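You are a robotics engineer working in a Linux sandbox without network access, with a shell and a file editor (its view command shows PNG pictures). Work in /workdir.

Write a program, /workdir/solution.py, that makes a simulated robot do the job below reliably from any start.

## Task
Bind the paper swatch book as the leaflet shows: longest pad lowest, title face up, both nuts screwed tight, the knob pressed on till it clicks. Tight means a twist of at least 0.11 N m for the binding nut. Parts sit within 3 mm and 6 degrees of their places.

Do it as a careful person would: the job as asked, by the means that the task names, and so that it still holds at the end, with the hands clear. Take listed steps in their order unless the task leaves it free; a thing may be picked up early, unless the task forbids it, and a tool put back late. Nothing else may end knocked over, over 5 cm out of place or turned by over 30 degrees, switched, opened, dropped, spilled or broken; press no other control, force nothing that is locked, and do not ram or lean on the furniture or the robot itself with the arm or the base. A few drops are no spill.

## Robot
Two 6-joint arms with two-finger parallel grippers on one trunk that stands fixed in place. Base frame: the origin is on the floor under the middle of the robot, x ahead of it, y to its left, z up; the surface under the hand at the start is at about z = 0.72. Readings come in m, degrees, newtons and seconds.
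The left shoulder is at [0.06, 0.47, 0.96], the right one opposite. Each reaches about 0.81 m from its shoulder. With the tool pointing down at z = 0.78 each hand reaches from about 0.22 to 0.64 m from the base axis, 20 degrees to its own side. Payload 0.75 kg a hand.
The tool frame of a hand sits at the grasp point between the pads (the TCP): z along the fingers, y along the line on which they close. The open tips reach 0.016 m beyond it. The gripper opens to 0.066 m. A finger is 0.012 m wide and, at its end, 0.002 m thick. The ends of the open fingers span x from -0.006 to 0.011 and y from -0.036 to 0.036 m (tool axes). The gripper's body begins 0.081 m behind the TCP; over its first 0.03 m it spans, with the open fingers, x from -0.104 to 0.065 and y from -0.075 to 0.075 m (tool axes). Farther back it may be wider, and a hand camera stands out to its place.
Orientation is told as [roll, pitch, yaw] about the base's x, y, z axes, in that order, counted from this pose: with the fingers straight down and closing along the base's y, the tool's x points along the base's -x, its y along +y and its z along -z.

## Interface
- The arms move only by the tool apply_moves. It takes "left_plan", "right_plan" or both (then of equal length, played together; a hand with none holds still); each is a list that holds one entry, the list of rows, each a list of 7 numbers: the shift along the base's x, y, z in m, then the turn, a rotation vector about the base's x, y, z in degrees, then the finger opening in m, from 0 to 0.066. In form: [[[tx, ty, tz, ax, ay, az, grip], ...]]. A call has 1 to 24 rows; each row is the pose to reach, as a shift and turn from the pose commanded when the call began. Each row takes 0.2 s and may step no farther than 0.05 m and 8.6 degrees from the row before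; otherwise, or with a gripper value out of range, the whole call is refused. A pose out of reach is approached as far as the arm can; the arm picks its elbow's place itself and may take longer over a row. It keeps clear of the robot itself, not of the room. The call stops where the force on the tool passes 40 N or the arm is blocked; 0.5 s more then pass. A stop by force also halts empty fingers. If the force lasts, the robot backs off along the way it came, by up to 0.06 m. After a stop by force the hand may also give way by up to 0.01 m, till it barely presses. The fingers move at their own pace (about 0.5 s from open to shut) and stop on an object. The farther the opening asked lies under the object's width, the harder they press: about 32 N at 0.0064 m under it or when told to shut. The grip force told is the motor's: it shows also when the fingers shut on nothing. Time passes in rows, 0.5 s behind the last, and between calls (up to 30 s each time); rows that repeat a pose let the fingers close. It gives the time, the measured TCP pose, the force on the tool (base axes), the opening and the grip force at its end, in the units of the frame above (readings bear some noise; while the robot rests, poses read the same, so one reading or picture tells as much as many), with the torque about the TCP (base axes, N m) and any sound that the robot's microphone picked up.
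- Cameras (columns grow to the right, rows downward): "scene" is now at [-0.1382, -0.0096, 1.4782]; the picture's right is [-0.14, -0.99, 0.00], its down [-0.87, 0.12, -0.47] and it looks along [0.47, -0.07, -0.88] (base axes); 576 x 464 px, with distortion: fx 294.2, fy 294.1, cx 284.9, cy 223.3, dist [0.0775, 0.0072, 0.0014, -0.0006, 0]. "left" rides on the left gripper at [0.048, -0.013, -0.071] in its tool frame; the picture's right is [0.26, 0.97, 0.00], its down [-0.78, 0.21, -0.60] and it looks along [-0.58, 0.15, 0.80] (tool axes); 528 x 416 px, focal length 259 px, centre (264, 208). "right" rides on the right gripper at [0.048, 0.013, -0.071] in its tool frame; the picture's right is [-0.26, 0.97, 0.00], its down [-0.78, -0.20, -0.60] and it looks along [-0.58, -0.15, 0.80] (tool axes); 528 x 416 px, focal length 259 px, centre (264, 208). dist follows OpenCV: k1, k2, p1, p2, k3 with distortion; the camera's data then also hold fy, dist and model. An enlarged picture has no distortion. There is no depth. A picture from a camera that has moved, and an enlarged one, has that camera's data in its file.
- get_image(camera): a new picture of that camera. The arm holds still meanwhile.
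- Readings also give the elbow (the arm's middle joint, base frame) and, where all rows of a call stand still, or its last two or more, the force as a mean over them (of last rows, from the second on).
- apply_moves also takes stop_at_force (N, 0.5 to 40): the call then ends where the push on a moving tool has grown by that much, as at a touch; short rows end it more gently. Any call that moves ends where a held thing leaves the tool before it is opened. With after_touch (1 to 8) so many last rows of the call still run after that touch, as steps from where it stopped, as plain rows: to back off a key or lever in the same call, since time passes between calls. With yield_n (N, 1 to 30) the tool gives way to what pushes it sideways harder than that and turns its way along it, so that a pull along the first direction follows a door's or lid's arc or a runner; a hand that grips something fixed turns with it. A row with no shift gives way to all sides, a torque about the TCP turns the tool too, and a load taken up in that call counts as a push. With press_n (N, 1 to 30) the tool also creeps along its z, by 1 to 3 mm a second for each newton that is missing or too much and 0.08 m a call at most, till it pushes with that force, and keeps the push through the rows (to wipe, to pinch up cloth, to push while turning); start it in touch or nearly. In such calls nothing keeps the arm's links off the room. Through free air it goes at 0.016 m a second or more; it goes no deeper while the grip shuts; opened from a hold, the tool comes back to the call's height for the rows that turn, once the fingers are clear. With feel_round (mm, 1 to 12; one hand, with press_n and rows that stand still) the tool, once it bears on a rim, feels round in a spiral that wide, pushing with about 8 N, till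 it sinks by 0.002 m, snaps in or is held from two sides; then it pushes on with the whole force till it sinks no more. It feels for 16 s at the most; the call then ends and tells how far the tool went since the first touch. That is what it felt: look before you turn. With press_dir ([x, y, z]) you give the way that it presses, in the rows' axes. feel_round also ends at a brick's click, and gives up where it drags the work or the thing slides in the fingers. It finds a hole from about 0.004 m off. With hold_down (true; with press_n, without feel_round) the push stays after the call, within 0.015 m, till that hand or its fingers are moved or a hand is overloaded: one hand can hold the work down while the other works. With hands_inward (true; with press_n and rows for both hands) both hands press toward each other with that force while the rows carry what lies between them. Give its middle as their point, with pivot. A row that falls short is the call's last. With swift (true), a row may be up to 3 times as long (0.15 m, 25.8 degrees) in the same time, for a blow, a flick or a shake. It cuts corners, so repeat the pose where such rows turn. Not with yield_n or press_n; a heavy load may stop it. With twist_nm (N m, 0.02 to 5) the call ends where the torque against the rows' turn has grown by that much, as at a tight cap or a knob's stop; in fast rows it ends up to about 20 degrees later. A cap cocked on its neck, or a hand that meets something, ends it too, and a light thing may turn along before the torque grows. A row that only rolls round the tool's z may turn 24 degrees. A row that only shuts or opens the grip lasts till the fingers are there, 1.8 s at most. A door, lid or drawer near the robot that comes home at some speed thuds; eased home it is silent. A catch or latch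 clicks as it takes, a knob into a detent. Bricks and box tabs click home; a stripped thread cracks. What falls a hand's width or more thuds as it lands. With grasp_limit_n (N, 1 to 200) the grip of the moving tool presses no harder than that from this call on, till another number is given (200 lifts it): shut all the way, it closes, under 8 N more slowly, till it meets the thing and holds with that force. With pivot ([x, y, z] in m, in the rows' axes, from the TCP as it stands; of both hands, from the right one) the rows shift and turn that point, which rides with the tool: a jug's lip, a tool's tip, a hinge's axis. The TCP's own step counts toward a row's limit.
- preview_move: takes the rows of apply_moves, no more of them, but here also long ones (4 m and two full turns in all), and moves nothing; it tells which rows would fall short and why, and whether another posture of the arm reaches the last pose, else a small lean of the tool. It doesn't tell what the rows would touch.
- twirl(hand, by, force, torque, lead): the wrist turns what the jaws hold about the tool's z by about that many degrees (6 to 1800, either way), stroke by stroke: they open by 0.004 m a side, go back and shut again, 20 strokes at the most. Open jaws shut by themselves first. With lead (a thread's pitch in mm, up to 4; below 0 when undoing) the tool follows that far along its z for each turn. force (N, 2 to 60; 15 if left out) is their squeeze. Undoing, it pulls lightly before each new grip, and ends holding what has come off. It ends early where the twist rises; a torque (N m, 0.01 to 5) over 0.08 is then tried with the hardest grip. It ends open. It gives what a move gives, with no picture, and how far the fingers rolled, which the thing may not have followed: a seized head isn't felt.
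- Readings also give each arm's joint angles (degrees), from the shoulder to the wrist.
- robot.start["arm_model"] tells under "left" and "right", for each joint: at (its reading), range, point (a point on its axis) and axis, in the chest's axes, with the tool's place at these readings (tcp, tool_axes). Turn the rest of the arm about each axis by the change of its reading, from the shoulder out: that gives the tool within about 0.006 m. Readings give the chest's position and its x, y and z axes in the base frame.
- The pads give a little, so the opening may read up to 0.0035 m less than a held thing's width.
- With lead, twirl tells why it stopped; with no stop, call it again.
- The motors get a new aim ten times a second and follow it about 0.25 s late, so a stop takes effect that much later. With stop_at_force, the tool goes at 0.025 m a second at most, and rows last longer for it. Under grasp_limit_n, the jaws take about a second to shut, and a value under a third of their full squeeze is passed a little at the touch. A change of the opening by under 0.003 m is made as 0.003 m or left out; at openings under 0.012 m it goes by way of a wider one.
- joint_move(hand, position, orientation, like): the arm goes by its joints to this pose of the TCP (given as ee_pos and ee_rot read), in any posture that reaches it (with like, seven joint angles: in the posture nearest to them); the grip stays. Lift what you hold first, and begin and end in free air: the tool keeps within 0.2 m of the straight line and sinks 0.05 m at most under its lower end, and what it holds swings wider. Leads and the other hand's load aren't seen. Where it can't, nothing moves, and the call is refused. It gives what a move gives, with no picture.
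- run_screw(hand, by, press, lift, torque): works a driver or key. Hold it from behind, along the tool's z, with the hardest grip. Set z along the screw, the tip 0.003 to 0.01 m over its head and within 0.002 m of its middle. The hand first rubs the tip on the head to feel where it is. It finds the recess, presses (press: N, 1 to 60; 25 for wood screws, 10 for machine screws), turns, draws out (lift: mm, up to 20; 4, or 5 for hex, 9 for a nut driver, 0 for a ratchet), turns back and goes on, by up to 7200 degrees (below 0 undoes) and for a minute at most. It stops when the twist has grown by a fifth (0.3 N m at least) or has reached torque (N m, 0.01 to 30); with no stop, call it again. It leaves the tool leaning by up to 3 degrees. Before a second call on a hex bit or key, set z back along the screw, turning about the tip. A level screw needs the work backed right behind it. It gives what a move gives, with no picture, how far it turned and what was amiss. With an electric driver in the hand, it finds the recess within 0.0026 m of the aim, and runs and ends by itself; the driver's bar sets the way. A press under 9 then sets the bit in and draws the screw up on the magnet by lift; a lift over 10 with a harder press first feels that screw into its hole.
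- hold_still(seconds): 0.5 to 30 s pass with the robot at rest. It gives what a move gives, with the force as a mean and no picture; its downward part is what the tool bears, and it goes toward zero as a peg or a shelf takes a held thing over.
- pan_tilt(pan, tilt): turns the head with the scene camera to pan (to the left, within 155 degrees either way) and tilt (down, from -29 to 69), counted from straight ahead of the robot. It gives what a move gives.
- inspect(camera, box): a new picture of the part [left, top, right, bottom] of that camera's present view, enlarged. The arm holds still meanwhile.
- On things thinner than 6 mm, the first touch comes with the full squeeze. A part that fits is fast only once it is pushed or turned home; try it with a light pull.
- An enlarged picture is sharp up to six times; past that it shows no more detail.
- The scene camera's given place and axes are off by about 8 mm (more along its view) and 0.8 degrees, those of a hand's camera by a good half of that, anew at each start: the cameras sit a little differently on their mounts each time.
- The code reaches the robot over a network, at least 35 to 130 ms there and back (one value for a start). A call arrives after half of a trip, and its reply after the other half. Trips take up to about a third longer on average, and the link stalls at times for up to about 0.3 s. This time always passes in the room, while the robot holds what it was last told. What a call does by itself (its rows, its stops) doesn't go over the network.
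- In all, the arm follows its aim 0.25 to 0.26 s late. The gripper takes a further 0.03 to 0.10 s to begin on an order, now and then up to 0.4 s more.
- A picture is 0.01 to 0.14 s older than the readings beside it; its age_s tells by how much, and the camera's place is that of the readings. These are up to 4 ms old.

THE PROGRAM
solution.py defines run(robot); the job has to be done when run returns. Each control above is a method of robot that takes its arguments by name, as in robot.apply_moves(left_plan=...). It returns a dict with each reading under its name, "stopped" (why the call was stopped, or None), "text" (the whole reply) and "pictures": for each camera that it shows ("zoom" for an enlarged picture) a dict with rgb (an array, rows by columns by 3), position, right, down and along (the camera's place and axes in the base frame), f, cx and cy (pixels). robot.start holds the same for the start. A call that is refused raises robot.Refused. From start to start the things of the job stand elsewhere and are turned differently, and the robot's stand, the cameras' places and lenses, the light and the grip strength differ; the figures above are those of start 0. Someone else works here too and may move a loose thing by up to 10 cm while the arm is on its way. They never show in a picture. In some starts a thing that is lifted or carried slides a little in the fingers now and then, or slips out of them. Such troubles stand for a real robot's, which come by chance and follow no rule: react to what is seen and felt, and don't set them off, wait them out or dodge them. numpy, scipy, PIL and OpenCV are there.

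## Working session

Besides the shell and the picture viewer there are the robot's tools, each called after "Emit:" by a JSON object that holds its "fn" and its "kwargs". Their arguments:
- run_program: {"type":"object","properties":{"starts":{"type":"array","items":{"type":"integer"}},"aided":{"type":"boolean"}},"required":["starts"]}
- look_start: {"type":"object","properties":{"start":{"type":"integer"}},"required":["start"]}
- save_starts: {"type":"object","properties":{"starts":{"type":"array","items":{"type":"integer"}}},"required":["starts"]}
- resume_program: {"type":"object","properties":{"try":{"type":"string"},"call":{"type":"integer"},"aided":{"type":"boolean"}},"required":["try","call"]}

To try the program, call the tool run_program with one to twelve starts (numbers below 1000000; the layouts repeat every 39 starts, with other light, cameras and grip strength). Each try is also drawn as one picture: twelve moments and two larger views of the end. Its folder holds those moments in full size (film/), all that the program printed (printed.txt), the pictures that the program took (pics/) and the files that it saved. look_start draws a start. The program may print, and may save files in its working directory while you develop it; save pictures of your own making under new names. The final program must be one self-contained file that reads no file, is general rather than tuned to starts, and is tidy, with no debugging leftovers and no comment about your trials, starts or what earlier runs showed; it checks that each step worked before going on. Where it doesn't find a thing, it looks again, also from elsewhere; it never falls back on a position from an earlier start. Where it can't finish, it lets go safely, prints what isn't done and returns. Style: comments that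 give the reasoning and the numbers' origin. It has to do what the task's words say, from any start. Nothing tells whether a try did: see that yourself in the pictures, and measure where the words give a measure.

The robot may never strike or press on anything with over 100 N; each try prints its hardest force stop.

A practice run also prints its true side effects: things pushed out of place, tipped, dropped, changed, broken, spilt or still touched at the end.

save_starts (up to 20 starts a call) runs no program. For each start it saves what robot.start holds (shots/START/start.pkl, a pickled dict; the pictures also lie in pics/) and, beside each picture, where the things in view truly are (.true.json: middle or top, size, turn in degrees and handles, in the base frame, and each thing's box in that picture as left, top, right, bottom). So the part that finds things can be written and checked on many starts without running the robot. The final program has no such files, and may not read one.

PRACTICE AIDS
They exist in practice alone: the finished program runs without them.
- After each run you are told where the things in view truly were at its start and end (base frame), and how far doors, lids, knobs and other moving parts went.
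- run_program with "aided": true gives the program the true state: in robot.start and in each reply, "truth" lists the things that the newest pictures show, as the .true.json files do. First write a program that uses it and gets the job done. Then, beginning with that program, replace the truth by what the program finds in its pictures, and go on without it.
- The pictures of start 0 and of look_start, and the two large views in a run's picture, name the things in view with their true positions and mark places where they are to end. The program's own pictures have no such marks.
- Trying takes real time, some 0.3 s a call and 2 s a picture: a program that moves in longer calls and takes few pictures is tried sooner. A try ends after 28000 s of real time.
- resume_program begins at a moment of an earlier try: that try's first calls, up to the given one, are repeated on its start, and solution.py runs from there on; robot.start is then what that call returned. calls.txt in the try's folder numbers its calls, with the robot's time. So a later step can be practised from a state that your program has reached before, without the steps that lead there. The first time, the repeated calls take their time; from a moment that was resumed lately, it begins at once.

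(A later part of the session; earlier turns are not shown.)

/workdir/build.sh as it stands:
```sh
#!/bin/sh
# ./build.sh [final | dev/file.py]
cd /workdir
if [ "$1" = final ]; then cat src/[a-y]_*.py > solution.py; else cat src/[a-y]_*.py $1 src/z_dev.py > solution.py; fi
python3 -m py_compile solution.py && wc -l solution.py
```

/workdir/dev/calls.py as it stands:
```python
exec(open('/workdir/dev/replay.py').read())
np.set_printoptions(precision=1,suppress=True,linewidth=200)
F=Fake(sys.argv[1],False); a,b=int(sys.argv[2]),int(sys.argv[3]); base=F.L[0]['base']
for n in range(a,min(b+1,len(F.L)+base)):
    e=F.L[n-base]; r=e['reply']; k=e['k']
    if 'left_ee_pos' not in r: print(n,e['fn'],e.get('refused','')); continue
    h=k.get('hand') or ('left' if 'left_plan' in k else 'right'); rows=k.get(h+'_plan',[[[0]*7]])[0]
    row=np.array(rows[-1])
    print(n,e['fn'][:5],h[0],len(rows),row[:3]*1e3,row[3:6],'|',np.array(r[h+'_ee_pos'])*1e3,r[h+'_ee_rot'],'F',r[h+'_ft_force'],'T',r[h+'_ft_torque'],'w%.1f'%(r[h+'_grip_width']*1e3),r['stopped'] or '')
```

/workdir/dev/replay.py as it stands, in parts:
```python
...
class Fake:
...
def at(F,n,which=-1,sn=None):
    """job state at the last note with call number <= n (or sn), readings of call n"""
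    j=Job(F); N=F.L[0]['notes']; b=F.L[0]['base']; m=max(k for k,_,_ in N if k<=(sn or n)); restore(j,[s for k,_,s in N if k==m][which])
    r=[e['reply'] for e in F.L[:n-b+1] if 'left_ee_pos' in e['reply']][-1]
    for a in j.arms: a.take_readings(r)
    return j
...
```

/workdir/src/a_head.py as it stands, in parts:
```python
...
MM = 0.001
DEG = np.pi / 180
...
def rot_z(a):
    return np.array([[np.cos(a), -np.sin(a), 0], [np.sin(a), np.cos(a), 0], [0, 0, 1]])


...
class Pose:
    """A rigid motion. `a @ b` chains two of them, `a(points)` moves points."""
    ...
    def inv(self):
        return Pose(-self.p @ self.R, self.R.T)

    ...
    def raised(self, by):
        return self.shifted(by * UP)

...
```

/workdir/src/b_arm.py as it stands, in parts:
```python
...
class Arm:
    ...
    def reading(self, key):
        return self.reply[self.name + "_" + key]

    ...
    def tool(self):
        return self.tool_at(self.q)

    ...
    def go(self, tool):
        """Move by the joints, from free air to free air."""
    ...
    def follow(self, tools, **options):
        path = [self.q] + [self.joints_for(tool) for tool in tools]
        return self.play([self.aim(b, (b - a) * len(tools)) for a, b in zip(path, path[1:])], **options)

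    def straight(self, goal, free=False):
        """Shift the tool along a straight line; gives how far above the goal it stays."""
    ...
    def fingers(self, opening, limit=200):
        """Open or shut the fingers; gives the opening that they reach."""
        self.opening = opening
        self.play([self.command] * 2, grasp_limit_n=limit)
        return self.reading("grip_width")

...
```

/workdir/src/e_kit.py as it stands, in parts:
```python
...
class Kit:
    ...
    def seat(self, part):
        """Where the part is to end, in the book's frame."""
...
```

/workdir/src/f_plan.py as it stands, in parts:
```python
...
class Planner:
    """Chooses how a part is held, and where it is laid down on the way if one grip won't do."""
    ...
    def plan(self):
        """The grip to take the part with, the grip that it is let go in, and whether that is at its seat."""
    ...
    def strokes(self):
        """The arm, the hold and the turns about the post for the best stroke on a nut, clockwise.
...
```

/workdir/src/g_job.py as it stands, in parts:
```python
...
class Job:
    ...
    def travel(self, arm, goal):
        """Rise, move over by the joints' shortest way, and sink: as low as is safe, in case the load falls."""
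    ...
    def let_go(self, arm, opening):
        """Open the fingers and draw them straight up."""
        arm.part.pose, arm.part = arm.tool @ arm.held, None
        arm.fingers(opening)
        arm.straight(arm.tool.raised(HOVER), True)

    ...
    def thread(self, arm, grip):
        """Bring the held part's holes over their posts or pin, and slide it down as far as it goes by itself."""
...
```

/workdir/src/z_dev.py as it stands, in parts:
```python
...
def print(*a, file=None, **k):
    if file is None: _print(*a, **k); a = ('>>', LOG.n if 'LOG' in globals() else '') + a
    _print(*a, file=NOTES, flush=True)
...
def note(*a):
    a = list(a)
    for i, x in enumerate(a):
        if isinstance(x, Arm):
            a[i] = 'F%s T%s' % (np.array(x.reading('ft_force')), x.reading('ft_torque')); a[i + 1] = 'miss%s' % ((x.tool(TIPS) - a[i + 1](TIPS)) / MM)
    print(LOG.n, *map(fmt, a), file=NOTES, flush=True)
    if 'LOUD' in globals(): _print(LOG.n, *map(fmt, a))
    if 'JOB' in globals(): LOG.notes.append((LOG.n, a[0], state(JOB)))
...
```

```bash
cd /workdir; cat runs/036_start0/notes.txt
```

```text
576 plan first  r(430,-293,728 y-180|x1 h0 l20 lo3.5 o30 c0.0) r(462,-106,779 y-37|x1 h0 l20 lo3.5 o30 c0.0)
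580 confirm first  [432.3 -292.9 727.6|0.0 -0.0 -180.0] 0.76
588 confirm first  [432.5 -293.1 726.8|0.0 -0.0 -180.0] 0.95
590 confirm first  [432.8 -293.4 726.6|-0.0 -0.0 -180.0] 0.93
592 grip first  14.6mm [-0.3 0.4 0.5|0.1 -0.1 -0.4]
595 held first  [448.0 -94.8 792.3|0.0 0.0 -37.2] 0.92 [0.1 0.5 -0.0|0.0 -0.0 -0.0]
595 book first  [463.2 -120.2 727.6|-0.0 -0.0 0.5] 0.96 1.00
599 felt first  [ 0.3 5.7 -2. ] [-4.2, -5.8, 8.5]
602 held first  [446.7 -92.3 790.9|-0.3 0.0 -36.8] 0.82 [0.2 -0.3 -0.0|0.0 -0.0 0.0]
602 book first  [463.3 -119.9 727.6|-0.0 -0.0 0.5] 0.97 0.88
610 entered first  [-0.1 -0.5 3.2] [ 0.5 0.1 -0.7] [-7.0, -6.2, 7.4]
613 entered first  [0.2 0.2 3.1] [0.2 2.9 0.2] [1.3, 2.1, 6.5]
616 entered first  [-0.7 0.1 4.4] [-0.6 -0.7 -3.2] [-1.8, -2.7, 5.4]
623 nut right 0.65 [-0.0 -1.6 3.2|-0.0 0.0 -0.0] 25 0.0mm
641 stroke 0.0mm [ 0.5 -1.  1.6] 32.10
647 stroke -30.0mm [ 1. -1.6 -0.4] 32.00
653 stroke 50.0mm [ 1. -1.6 -1.1] 31.90
659 stroke 20.0mm [ 0.6 -1.5 -0.5] 32.00
665 stroke 30.0mm [ 0.9 -1.1 0.8] 32.30
671 stroke 10.0mm [ 0.8 -1. -0.8] 31.60
677 stroke 10.0mm [ 0.4 -0.7 0.5] 32.10
683 stroke 10.0mm [ 0.4 0.3 -0.3] 32.00
689 stroke 0.0mm [ 0.6 -0.1 -0.4] 31.80
695 stroke -50.0mm [ 0.6 -1.2 -1.5] 31.60
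701 stroke -10.0mm [ 0.3 0.5 -1.3] 32.30
707 stroke 0.13 [ 1.3 -0.4 -0.9] 32.60
713 stroke 0.18 [ 3.1 -3.  0.2] 32.40
719 stroke 0.23 [ 4.3 -4.2 0.7] 32.10
>> 720 first nut: tight, at 0.18 N m
720 fitted first 
720 plan second r(580,-417,719 y-15|x1 h0 l20 lo3.5 o30 c0.0) r(463,-137,778 y-52|x1 h0 l20 lo3.5 o30 c0.0)
724 confirm second [578.8 -417.0 716.8|0.0 0.0 -15.0] 0.69
730 confirm second [578.4 -417.0 716.1|-0.0 -0.0 -15.0] 0.92
733 confirm second [578.3 -416.4 716.5|-0.0 -0.0 -15.0] 0.86
735 grip second 14.6mm [-0.3 1.7 0.2|0.0 0.2 0.3]
737 held second [452.4 -118.5 793.9|0.2 0.1 -52.0] 0.97 [0.3 0.6 0.0|-0.0 -0.0 -0.0]
737 book second [462.8 -120.8 727.6|-0.0 -0.0 0.5] 0.97 1.00
741 felt second [ 0.  6.6 -1.8] [1.9, 1.3, -1.3]
744 held second [451.4 -120.5 792.3|-0.3 0.0 -52.0] 0.92 [0.3 -0.3 -0.0|0.0 0.0 -0.0]
744 book second [462.6 -120.8 727.6|-0.0 -0.0 0.5] 0.97 1.00
753 entered second [0.1 0.6 3.9] [-0.3 1.1 -4.4] [2.3, 2.0, 4.0]
760 nut right 0.60 [0.9 -0.5 3.0|0.0 0.0 0.0] 25 0.0mm
778 stroke 40.0mm [ 0.7 -0.3 1.5] 31.90
784 stroke 50.0mm [ 1.1 -0.5 0.9] 32.10
790 stroke -70.0mm [ 0.5 -0.1 1.2] 32.10
796 stroke 20.0mm [0.2 0.7 0.6] 32.50
802 stroke -10.0mm [ 0.6 -0.6 0.9] 32.10
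808 stroke 10.0mm [ 1.3 -0.5 1.4] 32.20
814 stroke -30.0mm [ 0.8 -0.1 1.7] 32.00
820 stroke 45.0mm [ 1.5 -0.8 1.2] 32.00
826 stroke -40.0mm [ 0.8 -0.8 1.2] 32.20
832 stroke 30.0mm [ 1.4 -0.5 1.2] 31.90
838 stroke -30.0mm [ 0.3 -0.3 1.1] 32.30
844 stroke 0.16 [ 0.6 -0.4 1.3] 32.30
850 stroke 70.0mm [ 2.3 -2.6 1.7] 32.10
856 stroke 0.09 [ 2.7 -3.2 1.6] 32.00
862 stroke 40.0mm [ 5.3 -5.7 2.4] 31.60
868 stroke 0.12 [ 3.5 -3.8 1.1] 32.20
874 stroke 70.0mm [ 1.3 -2.2 1.2] 31.90
880 stroke 0.09 [ 2.3 -2.5 1.3] 32.20
886 stroke 0.10 [ 2.5 -2.8 1.9] 31.90
892 stroke 0.10 [ 3.5 -3.6 1.1] 31.80
>> 895 the second nut does not get tight; trying again
901 nut right 0.72 [0.5 0.0 -3.3|0.0 0.0 0.0] 25 0.0mm
927 stroke 0.17 [ 2.7 -2.7 1.8] 32.50
933 stroke 0.08 [ 4.3 -4.9 2. ] 31.80
939 stroke 0.21 [ 2.8 -2.2 1.7] 31.70
>> 940 second nut: tight, at 0.15 N m
940 fitted second
940 plan knob r(479,-487,728 y180|x2 h0 l20 lo6.5 o32 c0.0) r(316,-123,737 y-180|x2 h0 l20 lo6.5 o32 c0.0)
943 confirm knob [481.0 -487.1 727.5|-0.0 -0.0 -180.0] 1.00
947 confirm knob [480.8 -487.1 727.1|-0.0 -0.0 -180.0] 1.00
950 confirm knob [481.1 -487.1 727.1|-0.0 -0.0 -180.0] 1.00
952 grip knob 16.1mm [-1.1 0.4 -0.7|0.0 0.3 0.1]
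954 held knob [337.0 -120.0 753.6|-0.2 -0.2 -179.3] 1.00 [-0.1 0.2 -0.0|-0.0 -0.0 0.0]
954 book knob [466.2 -120.5 727.6|-0.0 -0.0 0.5] 1.00 1.00
957 felt knob [-2.2 1.9 0. ] [2.6, 2.4, -3.3]
960 held knob [341.9 -119.1 752.2|0.2 0.3 -179.8] 1.00 [0.0 0.0 -0.0|-0.0 -0.0 0.0]
960 book knob [466.2 -120.6 727.6|-0.0 -0.0 0.5] 1.00 1.00
969 entered knob [-0.7 -0.6 4.9] [-1.4 -1.2 -2.4] [-0.1, -0.8, 6.8]
974 confirm knob [318.3 -122.1 736.7|0.0 -0.0 -179.5] 0.97
986 push [ 0.1 -0.1 -0.1] [-4.1, -4.6, 3.7]
987 push [ 0.2 0.1 -0.3] [-3.3, -3.7, 8.3]
988 push [ 0.2 0.1 -0.4] [-2.5, -3.8, 11.0]
989 push [ 0.2 0.2 -0.5] [-0.2, 0.0, 15.5]
>> 990 990 HEARD snap
990 push [ 0.3 0.2 -1.5] [-0.9, -0.1, 17.4]
991 fitted knob
>> 993 cpu 9
```

View /workdir/runs/036_start0/film.png

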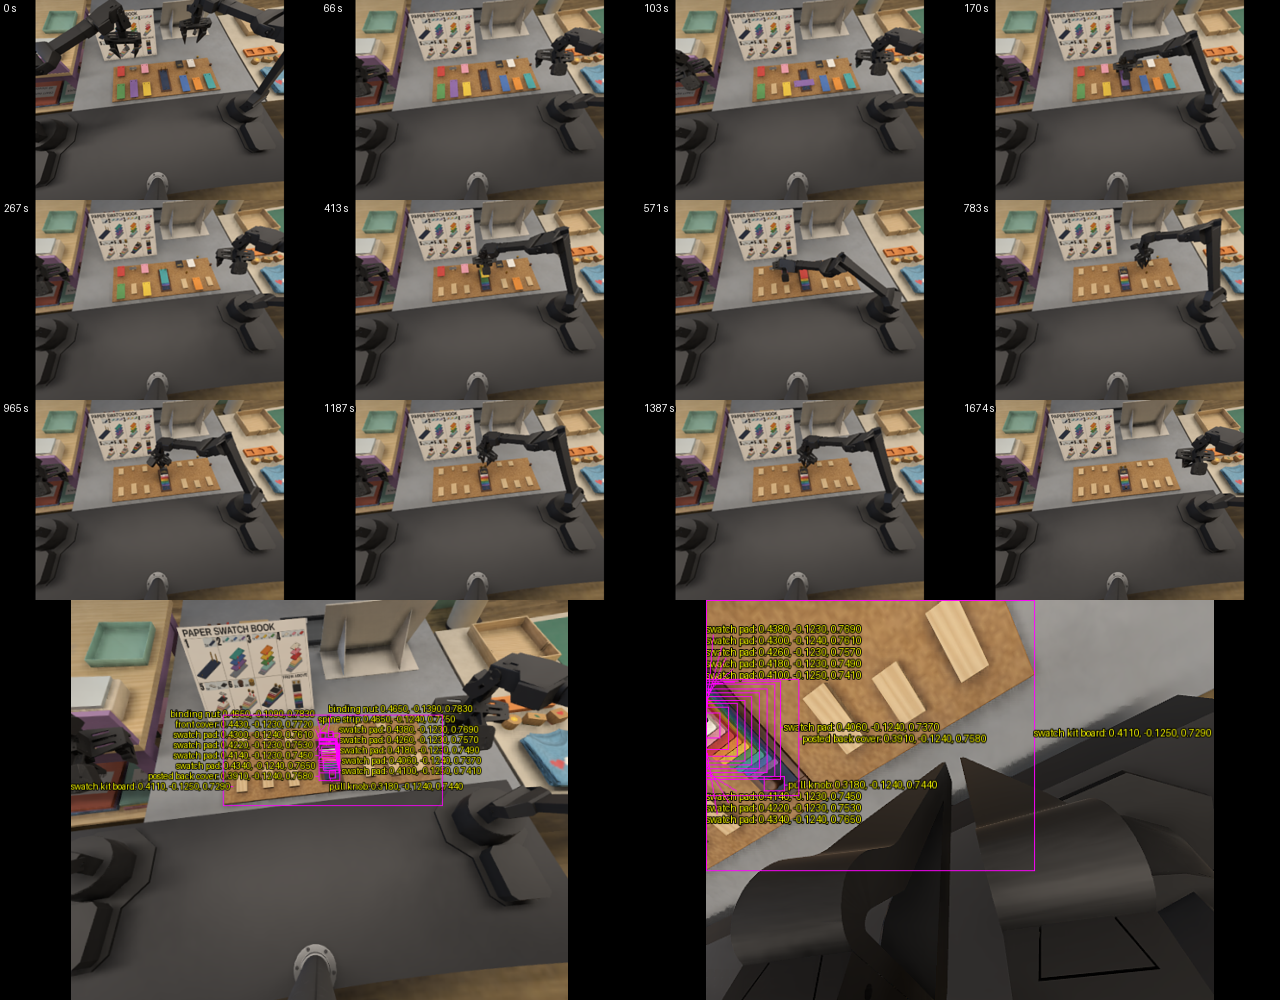

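```bash
cd /workdir; cat > dev/t27.py <<'E'
exec(open('/workdir/dev/replay.py').read())
np.set_printoptions(precision=2,suppress=True,linewidth=200)
F=Fake(sys.argv[1],False); base=F.L[0]['base']
for n,name,st in F.L[0]['notes']:
    if name!='stroke': continue
    j=at(F,n); a=j.active; b=at(F,n-1,sn=n).active
    print(n,'lag',(a.command-a.q)/DEG,'T',a.reading('ft_torque'),'F',a.reading('ft_force'),'w',a.reading('grip_width'),'| prev T',b.reading('ft_torque')[2],'t',a.reply['time_s'])
E
python3 dev/t27.py 036_start0; python3 dev/calls.py 036_start0 707 720
```

```text
641 lag [-0.29 -1.97  0.13  0.04 -0.36  0.16] T [0.03, 0.05, 0.1] F [4.1, 3.7, -1.5] w 0.0148 | prev T 0.1 t 893.9
647 lag [-0.2  -2.24  0.25  0.04 -0.3   0.05] T [0.14, -0.01, 0.07] F [6.3, 4.6, -0.7] w 0.0148 | prev T 0.1 t 908.9
653 lag [-0.17 -2.3   0.23 -0.07 -0.22  0.63] T [-0.1, 0.05, 0.15] F [8.5, 8.0, 0.0] w 0.0148 | prev T 0.13 t 924.2
659 lag [-0.2  -2.12 -0.   -0.07 -0.07  0.49] T [-0.16, 0.19, 0.12] F [9.1, 7.9, 0.0] w 0.0148 | prev T 0.12 t 940.1
665 lag [-0.18 -2.19  0.39 -0.18 -0.5   0.76] T [-0.13, 0.16, 0.13] F [5.9, 4.6, 0.6] w 0.0148 | prev T 0.11 t 956.1
671 lag [-0.26 -2.33  0.34  0.04 -0.3   0.39] T [-0.08, 0.05, 0.11] F [8.5, 8.0, -0.4] w 0.0148 | prev T 0.13 t 971.0
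677 lag [-0.28 -2.19  0.33 -0.07 -0.44  0.41] T [-0.11, 0.09, 0.11] F [4.5, 4.6, -0.4] w 0.0148 | prev T 0.1 t 987.1
683 lag [-0.36 -2.41  0.59 -0.07 -0.48  0.63] T [-0.09, 0.0, 0.12] F [6.1, 7.1, 0.0] w 0.0148 | prev T 0.11 t 1002.3
689 lag [-0.31 -2.24  0.24 -0.07 -0.1   0.58] T [-0.19, 0.15, 0.11] F [8.9, 8.0, -0.5] w 0.0148 | prev T 0.09 t 1017.4
695 lag [-0.19 -2.41  0.35 -0.17 -0.34  0.64] T [-0.12, 0.05, 0.06] F [10.4, 8.9, 0.0] w 0.0146 | prev T 0.09 t 1032.9
701 lag [-0.34 -2.68  0.93 -0.17 -0.74  0.79] T [-0.09, 0.11, 0.1] F [8.7, 9.5, 0.5] w 0.0146 | prev T 0.13 t 1048.4
707 lag [-0.24 -2.59  0.82 -0.07 -0.63  0.65] T [-0.01, 0.11, 0.24] F [7.9, 7.0, -0.2] w 0.0148 | prev T 0.27 t 1063.7
713 lag [ 0.05 -2.33  0.55  0.04 -0.51  0.91] T [-0.03, 0.13, 0.29] F [8.4, 6.6, 0.3] w 0.0146 | prev T 0.18 t 1079.3
719 lag [ 0.23 -2.22  0.43  0.04 -0.4   1.08] T [-0.05, -0.13, 0.34] F [5.6, 2.8, 0.0] w 0.0146 | prev T 0.21 t 1094.8
778 lag [-0.32 -2.39  0.65 -0.23 -0.75  0.9 ] T [-0.12, -0.07, 0.14] F [1.7, 2.6, -2.8] w 0.0146 | prev T 0.11 t 1204.4
784 lag [-0.32 -2.49  0.7  -0.12 -0.71  0.66] T [-0.16, 0.09, 0.15] F [7.5, 6.0, 0.3] w 0.0146 | prev T 0.11 t 1219.2
790 lag [-0.32 -2.35  0.5  -0.34 -0.55  0.76] T [-0.11, 0.23, 0.03] F [8.1, 7.8, -1.1] w 0.0146 | prev T 0.07 t 1234.3
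796 lag [-0.4  -2.3   0.27 -0.35 -0.17  0.57] T [0.03, -0.05, 0.14] F [2.5, 3.9, 0.4] w 0.0146 | prev T 0.05 t 1250.0
802 lag [-0.35 -2.25  0.24 -0.12 -0.28  0.53] T [-0.23, 0.14, 0.13] F [7.8, 6.9, -0.5] w 0.0146 | prev T 0.11 t 1264.7
808 lag [-0.35 -2.25  0.35 -0.01 -0.29  0.68] T [-0.23, 0.11, 0.13] F [7.9, 7.0, 0.0] w 0.0146 | prev T 0.09 t 1279.7
814 lag [-0.3  -2.35  0.61 -0.34 -0.65  0.88] T [0.11, -0.19, 0.11] F [-2.9, 0.9, -0.4] w 0.0146 | prev T 0.16 t 1295.0
820 lag [-0.27 -2.55  0.89 -0.11 -0.93  0.71] T [-0.11, -0.01, 0.18] F [8.2, 6.5, 0.1] w 0.0146 | prev T 0.15 t 1309.6
826 lag [-0.36 -2.22  0.26 -0.01 -0.32  0.67] T [-0.11, -0.02, 0.09] F [3.9, 3.8, 0.2] w 0.0146 | prev T 0.09 t 1324.5
832 lag [-0.3  -2.42  0.64 -0.12 -0.61  0.97] T [-0.1, -0.07, 0.16] F [5.1, 4.8, 0.2] w 0.0146 | prev T 0.06 t 1339.6
838 lag [-0.31 -2.37  0.53 -0.34 -0.65  1.06] T [-0.1, 0.0, 0.1] F [6.8, 5.5, -0.7] w 0.0146 | prev T 0.11 t 1355.0
844 lag [-0.32 -2.39  0.59 -0.23 -0.7   1.1 ] T [-0.15, 0.03, 0.29] F [6.2, 4.6, -0.8] w 0.0146 | prev T 0.21 t 1369.9
850 lag [-0.1  -2.18  0.29 -0.01 -0.39  0.93] T [0.0, -0.02, 0.2] F [4.5, 3.7, 0.1] w 0.0148 | prev T 0.27 t 1385.0
856 lag [-0.02 -2.32  0.52 -0.   -0.69  1.1 ] T [-0.12, 0.05, 0.22] F [9.2, 6.2, -0.5] w 0.0148 | prev T 0.24 t 1400.3
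862 lag [ 0.29 -2.18  0.43  0.21 -0.53  0.92] T [0.02, 0.03, 0.17] F [4.4, 3.0, 0.3] w 0.0143 | prev T 0.24 t 1415.7
868 lag [ 0.08 -2.42  0.61 -0.   -0.68  1.11] T [-0.11, 0.06, 0.26] F [8.5, 7.2, -0.8] w 0.0148 | prev T 0.24 t 1431.2
874 lag [-0.12 -2.12  0.06 -0.23 -0.23  0.81] T [0.06, -0.06, 0.21] F [3.2, 2.9, -0.2] w 0.0148 | prev T 0.25 t 1446.9
880 lag [-0.11 -2.17  0.17 -0.01 -0.19  1.02] T [-0.09, 0.07, 0.23] F [8.6, 6.3, -0.2] w 0.0148 | prev T 0.28 t 1461.7
886 lag [-0.07 -2.1   0.17 -0.01 -0.26  0.86] T [-0.01, -0.02, 0.24] F [5.6, 3.2, 0.2] w 0.0148 | prev T 0.25 t 1477.1
892 lag [ 0.03 -2.44  0.65  0.11 -0.7   1.2 ] T [0.01, 0.02, 0.24] F [7.7, 6.0, 0.5] w 0.0148 | prev T 0.29 t 1492.3
927 lag [ 0.06 -2.29  0.52  0.15 -0.62  0.86] T [0.06, -0.01, 0.26] F [5.4, 2.5, -0.8] w 0.0148 | prev T 0.29 t 1569.0
933 lag [ 0.39 -2.24  0.46  0.04 -0.61  0.93] T [-0.14, 0.02, 0.17] F [3.5, 2.8, 0.0] w 0.0144 | prev T 0.27 t 1584.4
939 lag [ 0.06 -2.52  0.93  0.04 -1.01  1.1 ] T [0.04, -0.03, 0.3] F [5.4, 2.5, -0.3] w 0.0146 | prev T 0.25 t 1600.0
707 apply r 1 [-0.2 -0.2 -0. ] [ 0.2  0.1 -7.5] | [ 468.3 -112.8  795.1] [-0.5, -0.2, -47.5] F [7.9, 7.0, -0.2] T [-0.01, 0.11, 0.24] w14.8 
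708 apply r 2 [0. 0. 0.] [0. 0. 0.] | [ 468.1 -112.5  795.2] [-0.4, -0.1, -47.6] F [2.8, 2.0, 0.1] T [-0.08, 0.05, -0.06] w22.8 
709 apply r 24 [-7.4  8.8  1. ] [ -4.8  -3.2 173.5] | [ 465.1 -107.8  795.6] [0.5, 0.3, 124.4] F [9.6, 8.9, -3.3] T [-0.09, 0.02, -0.06] w22.8 
710 apply r 1 [-0.2 -0.3 -0. ] [-0.2 -0.1  7.5] | [ 464.9 -108.4  795.4] [0.6, 0.3, 131.7] F [7.6, 5.7, -3.7] T [0.05, -0.08, -0.13] w22.8 
711 apply r 2 [0. 0. 0.] [0. 0. 0.] | [ 464.3 -109.1  795.4] [0.5, 0.3, 132.3] F [10.1, 8.2, -0.5] T [-0.1, 0.07, -0.1] w14.8 
712 apply r 24 [ 8.1 -8.  -1. ] [   4.6    3.1 -166. ] | [ 470.4 -113.6  796.5] [-0.4, -0.3, -32.6] F [8.6, 6.8, 0.2] T [-0.11, 0.15, 0.18] w14.8 
713 apply r 2 [-0.4 -0.5 -0. ] [  0.4   0.3 -15. ] | [ 470.1 -115.4  796.2] [-0.4, -0.3, -47.5] F [8.4, 6.6, 0.3] T [-0.03, 0.13, 0.29] w14.6 
714 apply r 2 [0. 0. 0.] [0. 0. 0.] | [ 469.3 -116.3  796.6] [-0.8, -0.3, -47.5] F [-5.6, -5.8, 0.4] T [0.09, -0.02, 0.02] w22.6 
715 apply r 24 [-7.4  8.8  1. ] [ -4.8  -3.2 173.5] | [ 464.9 -107.5  795.9] [0.4, 0.5, 124.2] F [8.5, 6.3, -3.7] T [0.08, -0.04, -0.08] w22.6 
716 apply r 1 [-0.2 -0.3 -0. ] [-0.2 -0.1  7.5] | [ 463.8 -108.4  795.8] [0.5, 0.5, 131.6] F [6.1, 4.6, -3.6] T [0.09, -0.02, -0.12] w22.6 
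717 apply r 2 [0. 0. 0.] [0. 0. 0.] | [ 463.7 -108.4  795.9] [0.5, 0.5, 132.0] F [7.1, 8.5, -0.2] T [-0.06, -0.04, -0.06] w14.6 
718 apply r 24 [ 7.9 -8.3 -1. ] [   4.8    3.2 -173.5] | [ 471.2 -115.3  796.7] [-0.4, -0.2, -40.2] F [9.1, 6.6, 0.4] T [-0.06, 0.19, 0.21] w14.6 
719 apply r 1 [-0.2 -0.2 -0. ] [ 0.2  0.1 -7.5] | [ 471.2 -116.6  796.7] [-0.3, -0.3, -47.5] F [5.6, 2.8, 0.0] T [-0.05, -0.13, 0.34] w14.6 
720 apply r 2 [0. 0. 0.] [0. 0. 0.] | [ 471.  -116.2  796.7] [-0.3, -0.2, -47.7] F [2.1, 1.9, 0.3] T [-0.1, 0.08, -0.04] w22.4 
```

```bash
cd /workdir; head -3 runs/036_start0/calls.txt; tail -2 runs/036_start0/calls.txt; cat dev/n4.py; for r in 031 032 033 034; do echo $r; tail -25 runs/${r}_start20/printed.txt | cut -c1-200; done
```

```text
1 3.3 s joint_move
2 6.2 s joint_move
3 9.2 s joint_move
992 1670.8 s apply_moves
993 1674.2 s apply_moves
LOUD=1
def strokes(j, part):
    pl = Planner(j.kit, j.arms, part); seat = j.kit.book @ j.kit.seat(part); out=[]
    H = np.arange(-180, 180, 5) * DEG
    for arm in j.arms:
      for lean in DEG*np.array([0,-10,-20,-25,-30,-35]):
        hold = hold_of(0, 0, lean, 4*MM, 9*MM)
        tools=[seat @ Pose(R=rot_z(h)) @ hold for h in H]
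        ok = [arm.reaches(t) and np.linalg.norm(arm.chain.wrist(t))<.58 and pl.terrain.room(t(finger_cloud(part.width+6*MM)),1.5*MM)>2*MM and t(BODY)[:,0].max()<pl.farthest for t in tools]
        s=''.join('x' if o else '.' for o in ok); run=max((s+s).split('.'),key=len); i=(s+s).index(run)
        out.append(((min(len(run),len(H))-1)*5-abs(lean)/DEG*2, arm, lean, H[0]+i*5*DEG,(min(len(run),len(H))-1)*5*DEG, hold))
    return max(out,key=first)
def tr(name):
    T=[t for e in LOG.log[::-1] if 'truth' in e['reply'] for t in e['reply']['truth'] if t['name']==name][:2]
    return [(t['centre'],t['yaw'],t['tilt']) for t in T if t['centre'][2]>.75][:1]
def extra(r): return [l for l in r['text'].split('\n') if not l.startswith(('left','right','chest','head','time'))]
RESUME=('028_start20',586)
def resumed(j):
    kit=j.kit; part=kit.nuts[0]; kit.book=kit.book.shifted((-.5*MM,-1.5*MM,0))
    _,arm,lean,h0,span,hold=strokes(j,part); h0=175*DEG; span=90*DEG
    def tool(h,z=0): return kit.book@kit.seat(part)@Pose((0,0,z),rot_z(h))@hold
    def where(h): return ((kit.book@kit.seat(part)).inv()@arm.tool@hold.inv()).p/MM
    def yaw(): return (kit.book.inv()@arm.tool@hold.inv()).yaw
    arm.command=arm.aim(arm.q,0*arm.q); h=h0+span
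    for tw,n,lim in [(.1,24,200),(.15,24,200),(.2,24,200),(.25,24,200),(.3,24,200),(.4,24,200),(.15,12,200),(.2,12,200),(.3,12,200),(.4,12,200),(.1,12,15),(.15,12,15),(.2,12,15),(.1,12,8),(.15,12,8)]:
        arm.fingers(part.width+7*MM)
        arm.straight(tool(yaw(),25*MM)); arm.go(tool(h,25*MM))
        arm.straight(tool(h,1*MM),True); w=arm.fingers(0,lim); y0=yaw(); f=arm.reading('finger_force')
        r=arm.follow([tool(h0+span*(1-(i+1)/n),1*MM) for i in range(n)],twist_nm=tw)
        print(tw,n,'w%.1f f%.0f'%(w/MM,f),'turn %.0f'%((y0-yaw())/DEG%360),where(0),'T',arm.reading('ft_torque'),tr('binding nut')[0][1],tr('spine strip')[0][1],*extra(r)[1:])
        if r['stopped']: arm.command=arm.aim(arm.q,0*arm.q)
    note('on')
031
0.1 24 w15.0 f29 turn 18 [-0.1 -0.9 -0.1] T [0.02, -0.11, -0.2] -155.0 -90.0
0.15 24 w15.0 f29 turn 21 [-0.6 -1.3  0. ] T [0.06, -0.08, -0.15] -156.0 -90.0
0.2 24 w15.0 f29 turn 90 [-0.4  0.1  0.8] T [0.06, 0.03, 0.23] -157.0 -91.0
0.25 24 w15.0 f29 turn 90 [0.  0.1 1.9] T [0.03, 0.07, 0.23] -157.0 -91.0
0.3 24 w15.0 f29 turn 90 [-0.1 -0.1  1.5] T [0.07, -0.14, 0.27] -158.0 -91.0
0.4 24 w15.0 f29 turn 89 [-1.7  0.4  0.2] T [0.08, -0.01, 0.22] -159.0 -91.0
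0.15 12 w14.7 f29 turn 89 [-0.9  0.1  0.7] T [0.02, 0.07, 0.24] -159.0 -91.0
0.2 12 w14.7 f29 turn 89 [-0.3  0.   0.2] T [0.06, 0.03, 0.23] -160.0 -91.0
0.3 12 w14.7 f29 turn 90 [ 1.6 -0.2  1.8] T [0.04, 0.06, 0.26] -160.0 -91.0
0.4 12 w14.7 f29 turn 90 [ 0.6 -0.1  1.3] T [0.1, 0.03, 0.29] -161.0 -91.0
0.1 12 w15.0 f14 turn 90 [-1.1 -0.1 -1.4] T [0.04, -0.09, 0.18] -161.0 -90.0
0.15 12 w15.2 f13 turn 90 [-2.1  0.2 -0.6] T [0.08, 0.05, 0.15] -161.0 -90.0
0.2 12 w15.0 f13 turn 90 [-1.6  0.  -1.5] T [0.07, 0.03, 0.15] -161.0 -90.0
0.1 12 w15.5 f8 turn 90 [-1.2  0.1 -1.9] T [0.04, 0.06, 0.09] -161.0 -90.0
0.15 12 w15.5 f8 turn 89 [-0.4  0.1 -1.5] T [0.05, -0.01, 0.1] -161.0 -90.0
676 on
cpu 1
032
468 plan knob r(523,-71,731 y60|x2 h0 l20 lo6.5 o32 c0.0) r(367,-21,743 y-14|x2 h0 l20 lo6.5 o32 c0.0)
476 confirm knob [522.6 -73.0 732.8|-0.0 -0.0 60.0] 1.00 1.00
Traceback (most recent call last):
  File "solution.py", line 1411, in run
    try: body()
         ~~~~^^
  File "solution.py", line 1408, in <lambda>
    body = lambda: resumed(j)
                   ~~~~~~~^^^
  File "solution.py", line 1318, in resumed
    j.take(part, take)
    ~~~~~~^^^^^^^^^^^^
  File "solution.py", line 1160, in take
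    arm.settle((part.pose @ grip.hold).raised(part.height + 7 * MM - lowest_of(grip.hold)), 1.3 * MM)
    ~~~~~~~~~~^^^^^^^^^^^^^^^^^^^^^^^^^^^^^^^^^^^^^^^^^^^^^^^^^^^^^^^^^^^^^^^^^^^^^^^^^^^^^^^^^^^^^^^
  File "solution.py", line 303, in settle
    raise Trouble("something keeps the %s hand from coming down" % self.name)
<run_path>.Trouble: something keeps the right hand from coming down

cpu 0
033
476 confirm knob [522.6 -72.9 732.9|-0.0 -0.0 60.0] 1.00 1.00
482 confirm knob [522.7 -72.9 733.0|-0.0 -0.0 60.0] 1.00 1.00
485 confirm knob [522.7 -73.1 733.0|-0.0 -0.0 60.0] 1.00 1.00
487 grip knob 16.3mm [-1.6 0.0 -3.1|-0.1 0.2 -0.1]
490 held knob [347.7 -15.0 761.2|0.6 1.2 -14.1] 0.84 [0.4 0.2 0.9|-0.1 1.3 0.0]
490 book knob [515.9 -21.3 733.1|0.0 -0.0 0.7] 1.00 1.00
495 entered knob [-0.1 -1.   3.3] [ 0.6  0.2 -4.8] [-5.1, -10.7, 4.7]
[([0.368, -0.025, 0.75], 1)]
[([0.367, -0.025, 0.745], 0)]
499 set
8 [ 1.1  1.1 10.3] [-1.4, -1.8, 1.6] [-0.1 -1.2 -0.4  0.1  0.  -0.1] [([0.367, -0.025, 0.745], 0)]
6 [0.2 0.2 7.4] [-4.8, -5.4, 0.8] [-0.1 -1.2 -0.4  0.1 -0.2 -0.2] [([0.367, -0.025, 0.745], 0)]
4 [0.8 1.  6.6] [-7.4, -9.4, 1.6] [-0.1 -1.2 -0.3  0.  -0.2 -0. ] [([0.367, -0.025, 0.745], 0)]
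2 [1.5 1.9 4.3] [2.1, 3.2, 0.0] [-0.1 -1.3 -0.1  0.1 -0.   0.2] [([0.367, -0.025, 0.745], 0)]
0 [1.7 1.8 3.5] [1.6, 2.2, 0.6] [-0.1 -1.1 -0.3  0.  -0.   0.1] [([0.367, -0.025, 0.745], 0)]
-2 [1.1 1.  1. ] [3.3, 5.4, -0.3] [-0.1 -0.9 -0.8  0.1  0.3 -0. ] [([0.367, -0.025, 0.745], 0)]
-4 [1.5 1.3 0.5] [2.5, 3.3, 1.6] [-0.  -0.7 -0.8  0.   0.4  0.1] [([0.368, -0.024, 0.745], 0)]
-6 [1.7 1.7 0.5] [0.6, 0.4, 2.8] [-0.1 -0.5 -0.7  0.1  0.2 -0. ] [([0.368, -0.024, 0.745], 1)]
-8 [1.6 1.5 0.5] [-2.1, -3.5, 3.8] [-0.1 -0.3 -0.7  0.  -0.1  0.1] [([0.368, -0.024, 0.745], 0)]
-10 [1.8 2.  0.5] [1.6, 0.9, 5.7] [-0.1 -0.2 -0.5  0.  -0.4  0. ] [([0.368, -0.024, 0.745], 2)]
-12 [2.1 2.6 0.3] [-0.1, -1.8, 7.6] [-0.  -0.  -0.5 -0.  -0.4  0.1] [([0.368, -0.024, 0.745], 3)]
-14 [ 2.4  3.5 -0. ] [-4.7, -5.6, 11.1] [-0.1  0.1 -0.5 -0.  -0.3  0. ] [([0.368, -0.024, 0.745], 8)]
[([0.368, -0.024, 0.745], 0)]
524 on
cpu 1
034
0.0065
[1.9 1.9 2. ]
[   0.  -545.2 -274.2   -2.3   -2.9   -0. ]
0 [1.7 1.8 1.7] [-2.8, -3.5, 2.8] [-0.1 -0.6 -0.3 -0.1 -0.  -0. ] [([0.367, -0.025, 0.745], 0)]
3 [1.7 1.4 0.4] [2.0, 2.9, 2.8] [-0.  -0.3 -0.3 -0.1  0.2  0. ] [([0.367, -0.025, 0.745], 0)]
6 [1.6 0.9 0.3] [-3.7, -4.4, 5.3] [-0.  -0.  -0.2 -0.1  0.1  0. ] [([0.367, -0.025, 0.745], 0)]
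9 [1.9 0.8 0.5] [-5.4, -6.0, 8.2] [-0.1  0.2  0.1  0.2  0.  -0.1] [([0.367, -0.025, 0.745], 0)]
12 [2.  0.9 0.4] [-4.8, -6.8, 13.0] [-0.1  0.3  0.6  0.2 -0.4 -0. ] [([0.367, -0.025, 0.745], 0)]
15 [2.4 1.3 0.3] [1.9, 3.3, 15.0] [-0.1  0.7  0.6  0.2 -0.1 -0. ] [([0.368, -0.025, 0.744], 1)]
18 [2.5 1.7 0.1] [1.2, 2.1, 16.6] [-0.1  0.9  0.8  0.2  0.  -0. ] [([0.368, -0.025, 0.744], 1)]
21 [2.5 1.6 0. ] [-2.0, -2.4, 19.1] [-0.1  1.2  1.   0.2 -0.1 -0.1] [([0.368, -0.025, 0.744], 1)]
24 [ 2.5  1.2 -0.9] [-3.7, -4.5, 19.5] [-0.1  1.3  1.4  0.3 -0.3 -0.1] [([0.368, -0.025, 0.743], 0)]
27 [ 2.6  1.1 -0.9] [4.5, 5.6, 22.8] [-0.1  1.6  1.4  0.2 -0.1 -0. ] [([0.368, -0.025, 0.743], 0)]
30 [ 2.6  1.  -0.9] [0.2, -0.1, 23.6] [-0.1  2.   1.5  0.2 -0.1 -0. ] [([0.368, -0.025, 0.743], 0)]
33 [ 2.7  1.  -1. ] [4.8, 6.9, 27.0] [-0.1  2.2  1.6  0.2 -0.1 -0. ] [([0.368, -0.025, 0.743], 0)]
36 [ 2.7  1.  -1. ] [-2.0, -3.3, 28.0] [-0.   2.6  1.6  0.2  0.1  0. ] [([0.368, -0.025, 0.743], 0)]
39 [ 2.6  0.8 -1. ] [-0.8, -1.6, 29.8] [-0.   2.9  1.8  0.2 -0.1 -0. ] [([0.367, -0.025, 0.743], 0)]
[([0.367, -0.025, 0.744], 0)]
522 on
cpu 0
```

```bash
cd /workdir; cat > dev/n5.py <<'E'
RESUME=('036_start0',671)
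def tr(name):
    T=[t for t in [e['reply']['truth'] for e in LOG.log if 'truth' in e['reply']][-1] if t['name']==name and t['centre'][2]>.75]
    return [(round(t['centre'][2]*1e3),t['yaw']) for t in T][:1]
def resumed(j):
    kit=j.kit; part=kit.nuts[0]; arm,hold,turns=Planner(kit,j.arms,part).strokes(); turns=turns[::2]
    def tools(turns,height): return [kit.book@kit.seat(part)@Pose((0,0,height),rot_z(t))@hold for t in turns]
    def stroke(lim,tw,path,lead=0):
        arm.fingers(part.width+7*MM)
        if arm.adrift:
            arm.straight(arm.tool.raised(22*MM)); arm.go(tools(turns,22*MM)[0]); arm.straight(tools(turns,0)[0])
        else: arm.follow(tools(np.linspace((arm.tool@hold.inv()).yaw%(2*np.pi)-(2*np.pi if (arm.tool@hold.inv()).yaw%(2*np.pi)>turns[0]%(2*np.pi)+.2 else 0),turns[0]%(2*np.pi),20),0))
        w=arm.fingers(0,lim); f=arm.reading('finger_force'); q=arm.q[5]
        r=arm.follow(tools([path[0]]*lead+list(path),0),**(dict(twist_nm=tw) if tw else {}))
        T=arm.reading('ft_torque')[2]; turn=(arm.q[5]-q)/DEG
        print(lim,tw,len(path),'f%.0f turn %.0f T%.2f'%(f,turn,T),'STOP' if r['stopped'] else '',tr('binding nut'),tr('spine strip'),tr('posted back cover')[:1])
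    full=np.linspace(turns[0],turns[-1],24)[:]; full=np.linspace(turns[0],turns[0]-170*DEG,24)
    for tw in (.03,.05,.05,.05,.07): stroke(200,tw,full)
    for _ in range(2): stroke(5,0,full)
    for lim in (5,8,12,16,20,24,28,200,200): stroke(lim,0,full)
    short=np.linspace(turns[0],turns[0]-30*DEG,12)
    for lim,tw in ((200,.11),(200,.14),(200,.17),(200,.2),(20,.09),(20,.11),(20,.13),(14,.07),(14,.09),(14,.11)): stroke(lim,tw,short,3)
    note('on')
E
./build.sh dev/n5.py
```

```text
1597 solution.py
```

Emit:
{"fn": "resume_program", "kwargs": {"try": "036_start0", "call": 671, "aided": true}}

```text
start 0: the program ran to its end; ended at 1400 s after 121 calls; force stops 0; side effects: sb nut0 is still touched; picture: runs/037_start0/film.png
truly, at the start (base frame, m): swatch pad middle [0.341, 0.097, 0.741], turned -90.0 degrees; swatch pad middle [0.337, -0.259, 0.741], turned -90.0 degrees; swatch pad middle [0.333, -0.435, 0.741], turned -90.0 degrees; swatch pad middle [0.329, 0.185, 0.741], turned -90.0 degrees; swatch pad middle [0.325, 0.009, 0.741], turned -90.0 degrees; swatch pad middle [0.321, -0.347, 0.741], turned -90.0 degrees; swatch pad middle [0.503, 0.185, 0.741], turned -90.0 degrees; swatch pad middle [0.507, 0.009, 0.741], turned -90.0 degrees; swatch pad middle [0.511, -0.347, 0.741], turned -90.0 degrees; front cover middle [0.516, -0.259, 0.74], turned -90.0 degrees; spine strip middle [0.52, 0.097, 0.74], turned -90.0 degrees; binding nut middle [0.431, -0.296, 0.735], turned -164.0 degrees; binding nut middle [0.579, -0.422, 0.726], turned 31.0 degrees; pull knob middle [0.478, -0.491, 0.737], turned -32.0 degrees; posted back cover middle [0.39, -0.125, 0.758], turned -90.0 degrees; swatch kit board middle [0.41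, -0.125, 0.729], turned -90.0 degrees
truly, at the end (base frame, m): swatch pad middle [0.406, -0.124, 0.737], turned -90.0 degrees; swatch pad middle [0.41, -0.125, 0.741], turned -90.0 degrees; swatch pad middle [0.414, -0.123, 0.745], turned -90.0 degrees; swatch pad middle [0.418, -0.123, 0.749], turned -91.0 degrees; swatch pad middle [0.422, -0.123, 0.753], turned -91.0 degrees; swatch pad middle [0.426, -0.123, 0.757], turned -91.0 degrees; swatch pad middle [0.43, -0.124, 0.761], turned -90.0 degrees; swatch pad middle [0.434, -0.124, 0.765], turned -90.0 degrees; swatch pad middle [0.438, -0.123, 0.769], turned -91.0 degrees; front cover middle [0.443, -0.123, 0.772], turned -91.0 degrees; spine strip middle [0.464, -0.124, 0.775], turned -90.0 degrees; binding nut middle [0.465, -0.109, 0.783], turned -30.0 degrees; binding nut middle [0.579, -0.422, 0.726], turned 31.0 degrees; pull knob middle [0.478, -0.491, 0.737], turned -32.0 degrees; swatch kit board middle [0.41, -0.125, 0.729], turned -90.0 degrees; posted back cover middle [0.391, -0.124, 0.758], turned -90.0 degrees
200 0.03 24 f32 turn 169 T0.13  [(786, 167.0)] [(775, -90.0)] [(758, -90.0)]
200 0.05 24 f32 turn 169 T0.12  [(785, -1.0)] [(775, -90.0)] [(758, -90.0)]
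200 0.05 24 f32 turn 169 T0.14  [(785, -171.0)] [(775, -90.0)] [(758, -90.0)]
200 0.05 24 f32 turn 169 T0.09  [(784, 19.0)] [(775, -90.0)] [(758, -90.0)]
200 0.07 24 f32 turn 169 T0.10  [(784, -149.0)] [(775, -90.0)] [(758, -90.0)]
5 0 24 f6 turn 169 T0.15  [(783, 40.0)] [(775, -90.0)] [(758, -90.0)]
5 0 24 f7 turn 169 T0.07  [(783, 0.0)] [(775, -90.0)] [(758, -90.0)]
5 0 24 f7 turn 169 T0.11  [(783, -1.0)] [(775, -90.0)] [(758, -90.0)]
8 0 24 f5 turn 169 T0.08  [(783, -2.0)] [(775, -90.0)] [(758, -90.0)]
12 0 24 f10 turn 169 T0.15  [(783, -10.0)] [(775, -90.0)] [(758, -90.0)]
16 0 24 f15 turn 169 T0.25  [(783, -15.0)] [(775, -91.0)] [(758, -90.0)]
20 0 24 f19 turn 169 T0.19  [(783, -17.0)] [(775, -91.0)] [(758, -90.0)]
24 0 24 f21 turn 169 T0.21  [(783, -19.0)] [(775, -91.0)] [(758, -90.0)]
28 0 24 f28 turn 169 T0.20  [(783, -24.0)] [(775, -91.0)] [(758, -90.0)]
200 0 24 f32 turn 169 T0.18  [(783, -27.0)] [(775, -91.0)] [(758, -90.0)]
200 0 24 f32 turn 169 T0.14  [(783, -28.0)] [(775, -91.0)] [(758, -90.0)]
200 0.11 12 f32 turn 30 T0.28  [(783, -28.0)] [(776, -91.0)] [(758, -90.0)]
200 0.14 12 f32 turn 29 T0.27  [(783, -28.0)] [(775, -91.0)] [(758, -90.0)]
200 0.17 12 f32 turn 29 T0.35  [(783, -29.0)] [(776, -91.0)] [(758, -90.0)]
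200 0.2 12 f32 turn 30 T0.30  [(783, -29.0)] [(775, -91.0)] [(758, -90.0)]
20 0.09 12 f19 turn 30 T0.20  [(783, -29.0)] [(776, -91.0)] [(758, -90.0)]
20 0.11 12 f18 turn 29 T0.22  [(783, -29.0)] [(776, -90.0)] [(758, -90.0)]
20 0.13 12 f19 turn 30 T0.20  [(783, -29.0)] [(776, -90.0)] [(758, -90.0)]
14 0.07 12 f11 turn 30 T0.16  [(783, -29.0)] [(776, -90.0)] [(758, -90.0)]
14 0.09 12 f12 turn 30 T0.19  [(783, -29.0)] [(776, -90.0)] [(758, -90.0)]
14 0.11 12 f12 turn 30 T0.17  [(783, -30.0)] [(775, -90.0)] [(758, -90.0)]
cpu 1
```

```bash
cd /workdir; cat > dev/t28.py <<'E'
import pickle,glob,numpy as np
best={}
for f in sorted(glob.glob('/workdir/runs/*/log.pkl')):
    s=int(f.split('start')[1].split('/')[0])
    if s in best and min(best[s])>15: continue
    try: L=pickle.load(open(f,'rb'))
    except Exception as e: continue
    r=[e.get('reply',{}) if isinstance(e,dict) else {} for e in L]
    v=[np.sort([x.get(h+'_finger_force',0) for x in r])[-3] if len(r)>3 else 0 for h in('left','right')]
    best[s]=np.maximum(best.get(s,0),v)
print(best)
E
python3 dev/t28.py; python3 -c "
import pickle
s=pickle.load(open('/workdir/shots/10/start.pkl','rb')); print(s.keys()); print(s['text'][:1500])"
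```

```text
{0: array([31.5, 32.5]), 1: array([0.2, 0.2]), 10: array([20.6, 21.1]), 20: array([28.4, 28.6]), 9: array([0.2, 0.2]), 11: array([31.4, 32.7]), 17: array([0.2, 0.1]), 22: array([30.6, 31.5]), 26: array([0.1, 0.1]), 5: array([23.7, 24. ])}
dict_keys(['stopped', 'text', 'time_s', 'left_ee_pos', 'left_ee_rot', 'left_ft_force', 'left_ft_torque', 'left_grip_width', 'left_finger_force', 'left_joint angles', 'left_elbow', 'right_ee_pos', 'right_ee_rot', 'right_ft_force', 'right_ft_torque', 'right_grip_width', 'right_finger_force', 'right_joint angles', 'right_elbow', 'chest position', 'chest axes', 'head pan, tilt', 'pictures', 'arm_model'])
time_s: 0.0
left_ee_pos: [0.3351, 0.1121, 1.0146]
left_ee_rot: [1.0, 0.8, -0.2]
left_ft_force: [-0.4, 0.2, -0.6]
left_ft_torque: [-0.02, -0.04, -0.03]
left_grip_width: 0.0659
left_finger_force: 0.0
left_joint angles: [52.5, 19.5, 0.0, 72.1, 0.0, 89.7, 52.2]
left_elbow: [0.155, 0.3458, 1.223]
right_ee_pos: [0.4172, -0.257, 1.0056]
right_ee_rot: [-0.6, 0.9, 0.3]
right_ft_force: [-0.2, 0.6, -0.8]
right_ft_torque: [0.02, 0.04, -0.03]
right_grip_width: 0.0659
right_finger_force: 0.0
right_joint angles: [30.8, 12.3, 0.0, 84.5, -0.1, 84.4, 30.5]
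right_elbow: [0.1649, -0.407, 1.2402]
chest position: [-0.0, -0.0001, 0.96]
chest axes: [[1.0, 0.0, 0.0], [0.0, 1.0, 0.0], [0.0, 0.0, 1.0]]
head pan, tilt: [-14.8, 47.2]
```

```bash
cd /workdir; cat > dev/nlib.py <<'E'
def tr(name):
    T=[t for t in [e['reply']['truth'] for e in LOG.log if 'truth' in e['reply']][-1] if t['name']==name and t['centre'][2]>.75]
    return [(round(t['centre'][2]*1e3),t['yaw']) for t in T][:1]
E
cat dev/nlib.py - > dev/n6.py <<'E'
RESUME=('035_start10',467)
def resumed(j):
    kit=j.kit; part=kit.nuts[0]
    take,give,last=Planner(kit,j.arms,part).plan(); note('plan',part,take,give)
    j.take(part,take); j.thread(take.arm,give); j.let_go(take.arm,give.opening); note('on')
    arm,hold,turns=Planner(kit,j.arms,part).strokes()
    def tools(turns,height): return [kit.book@kit.seat(part)@Pose((0,0,height),rot_z(t))@hold for t in turns]
    full=np.linspace(turns[0],turns[0]-172*DEG,24)
    j.travel(arm,tools(full,25*MM)[0]); arm.straight(tools(full,MM)[0])
    for i in range(15):
        arm.fingers(0,6); f=arm.reading('finger_force'); arm.follow(tools(full,0)); T=arm.reading('ft_torque')[2]
        print('f%.0f T%.2f'%(f,T),tr('binding nut'),tr('spine strip'))
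        arm.fingers(part.width+7*MM); arm.follow(tools(full[::-1],MM))
    note('seated'); print(LOG.n)
E
./build.sh dev/n6.py
```

```text
1591 solution.py
```

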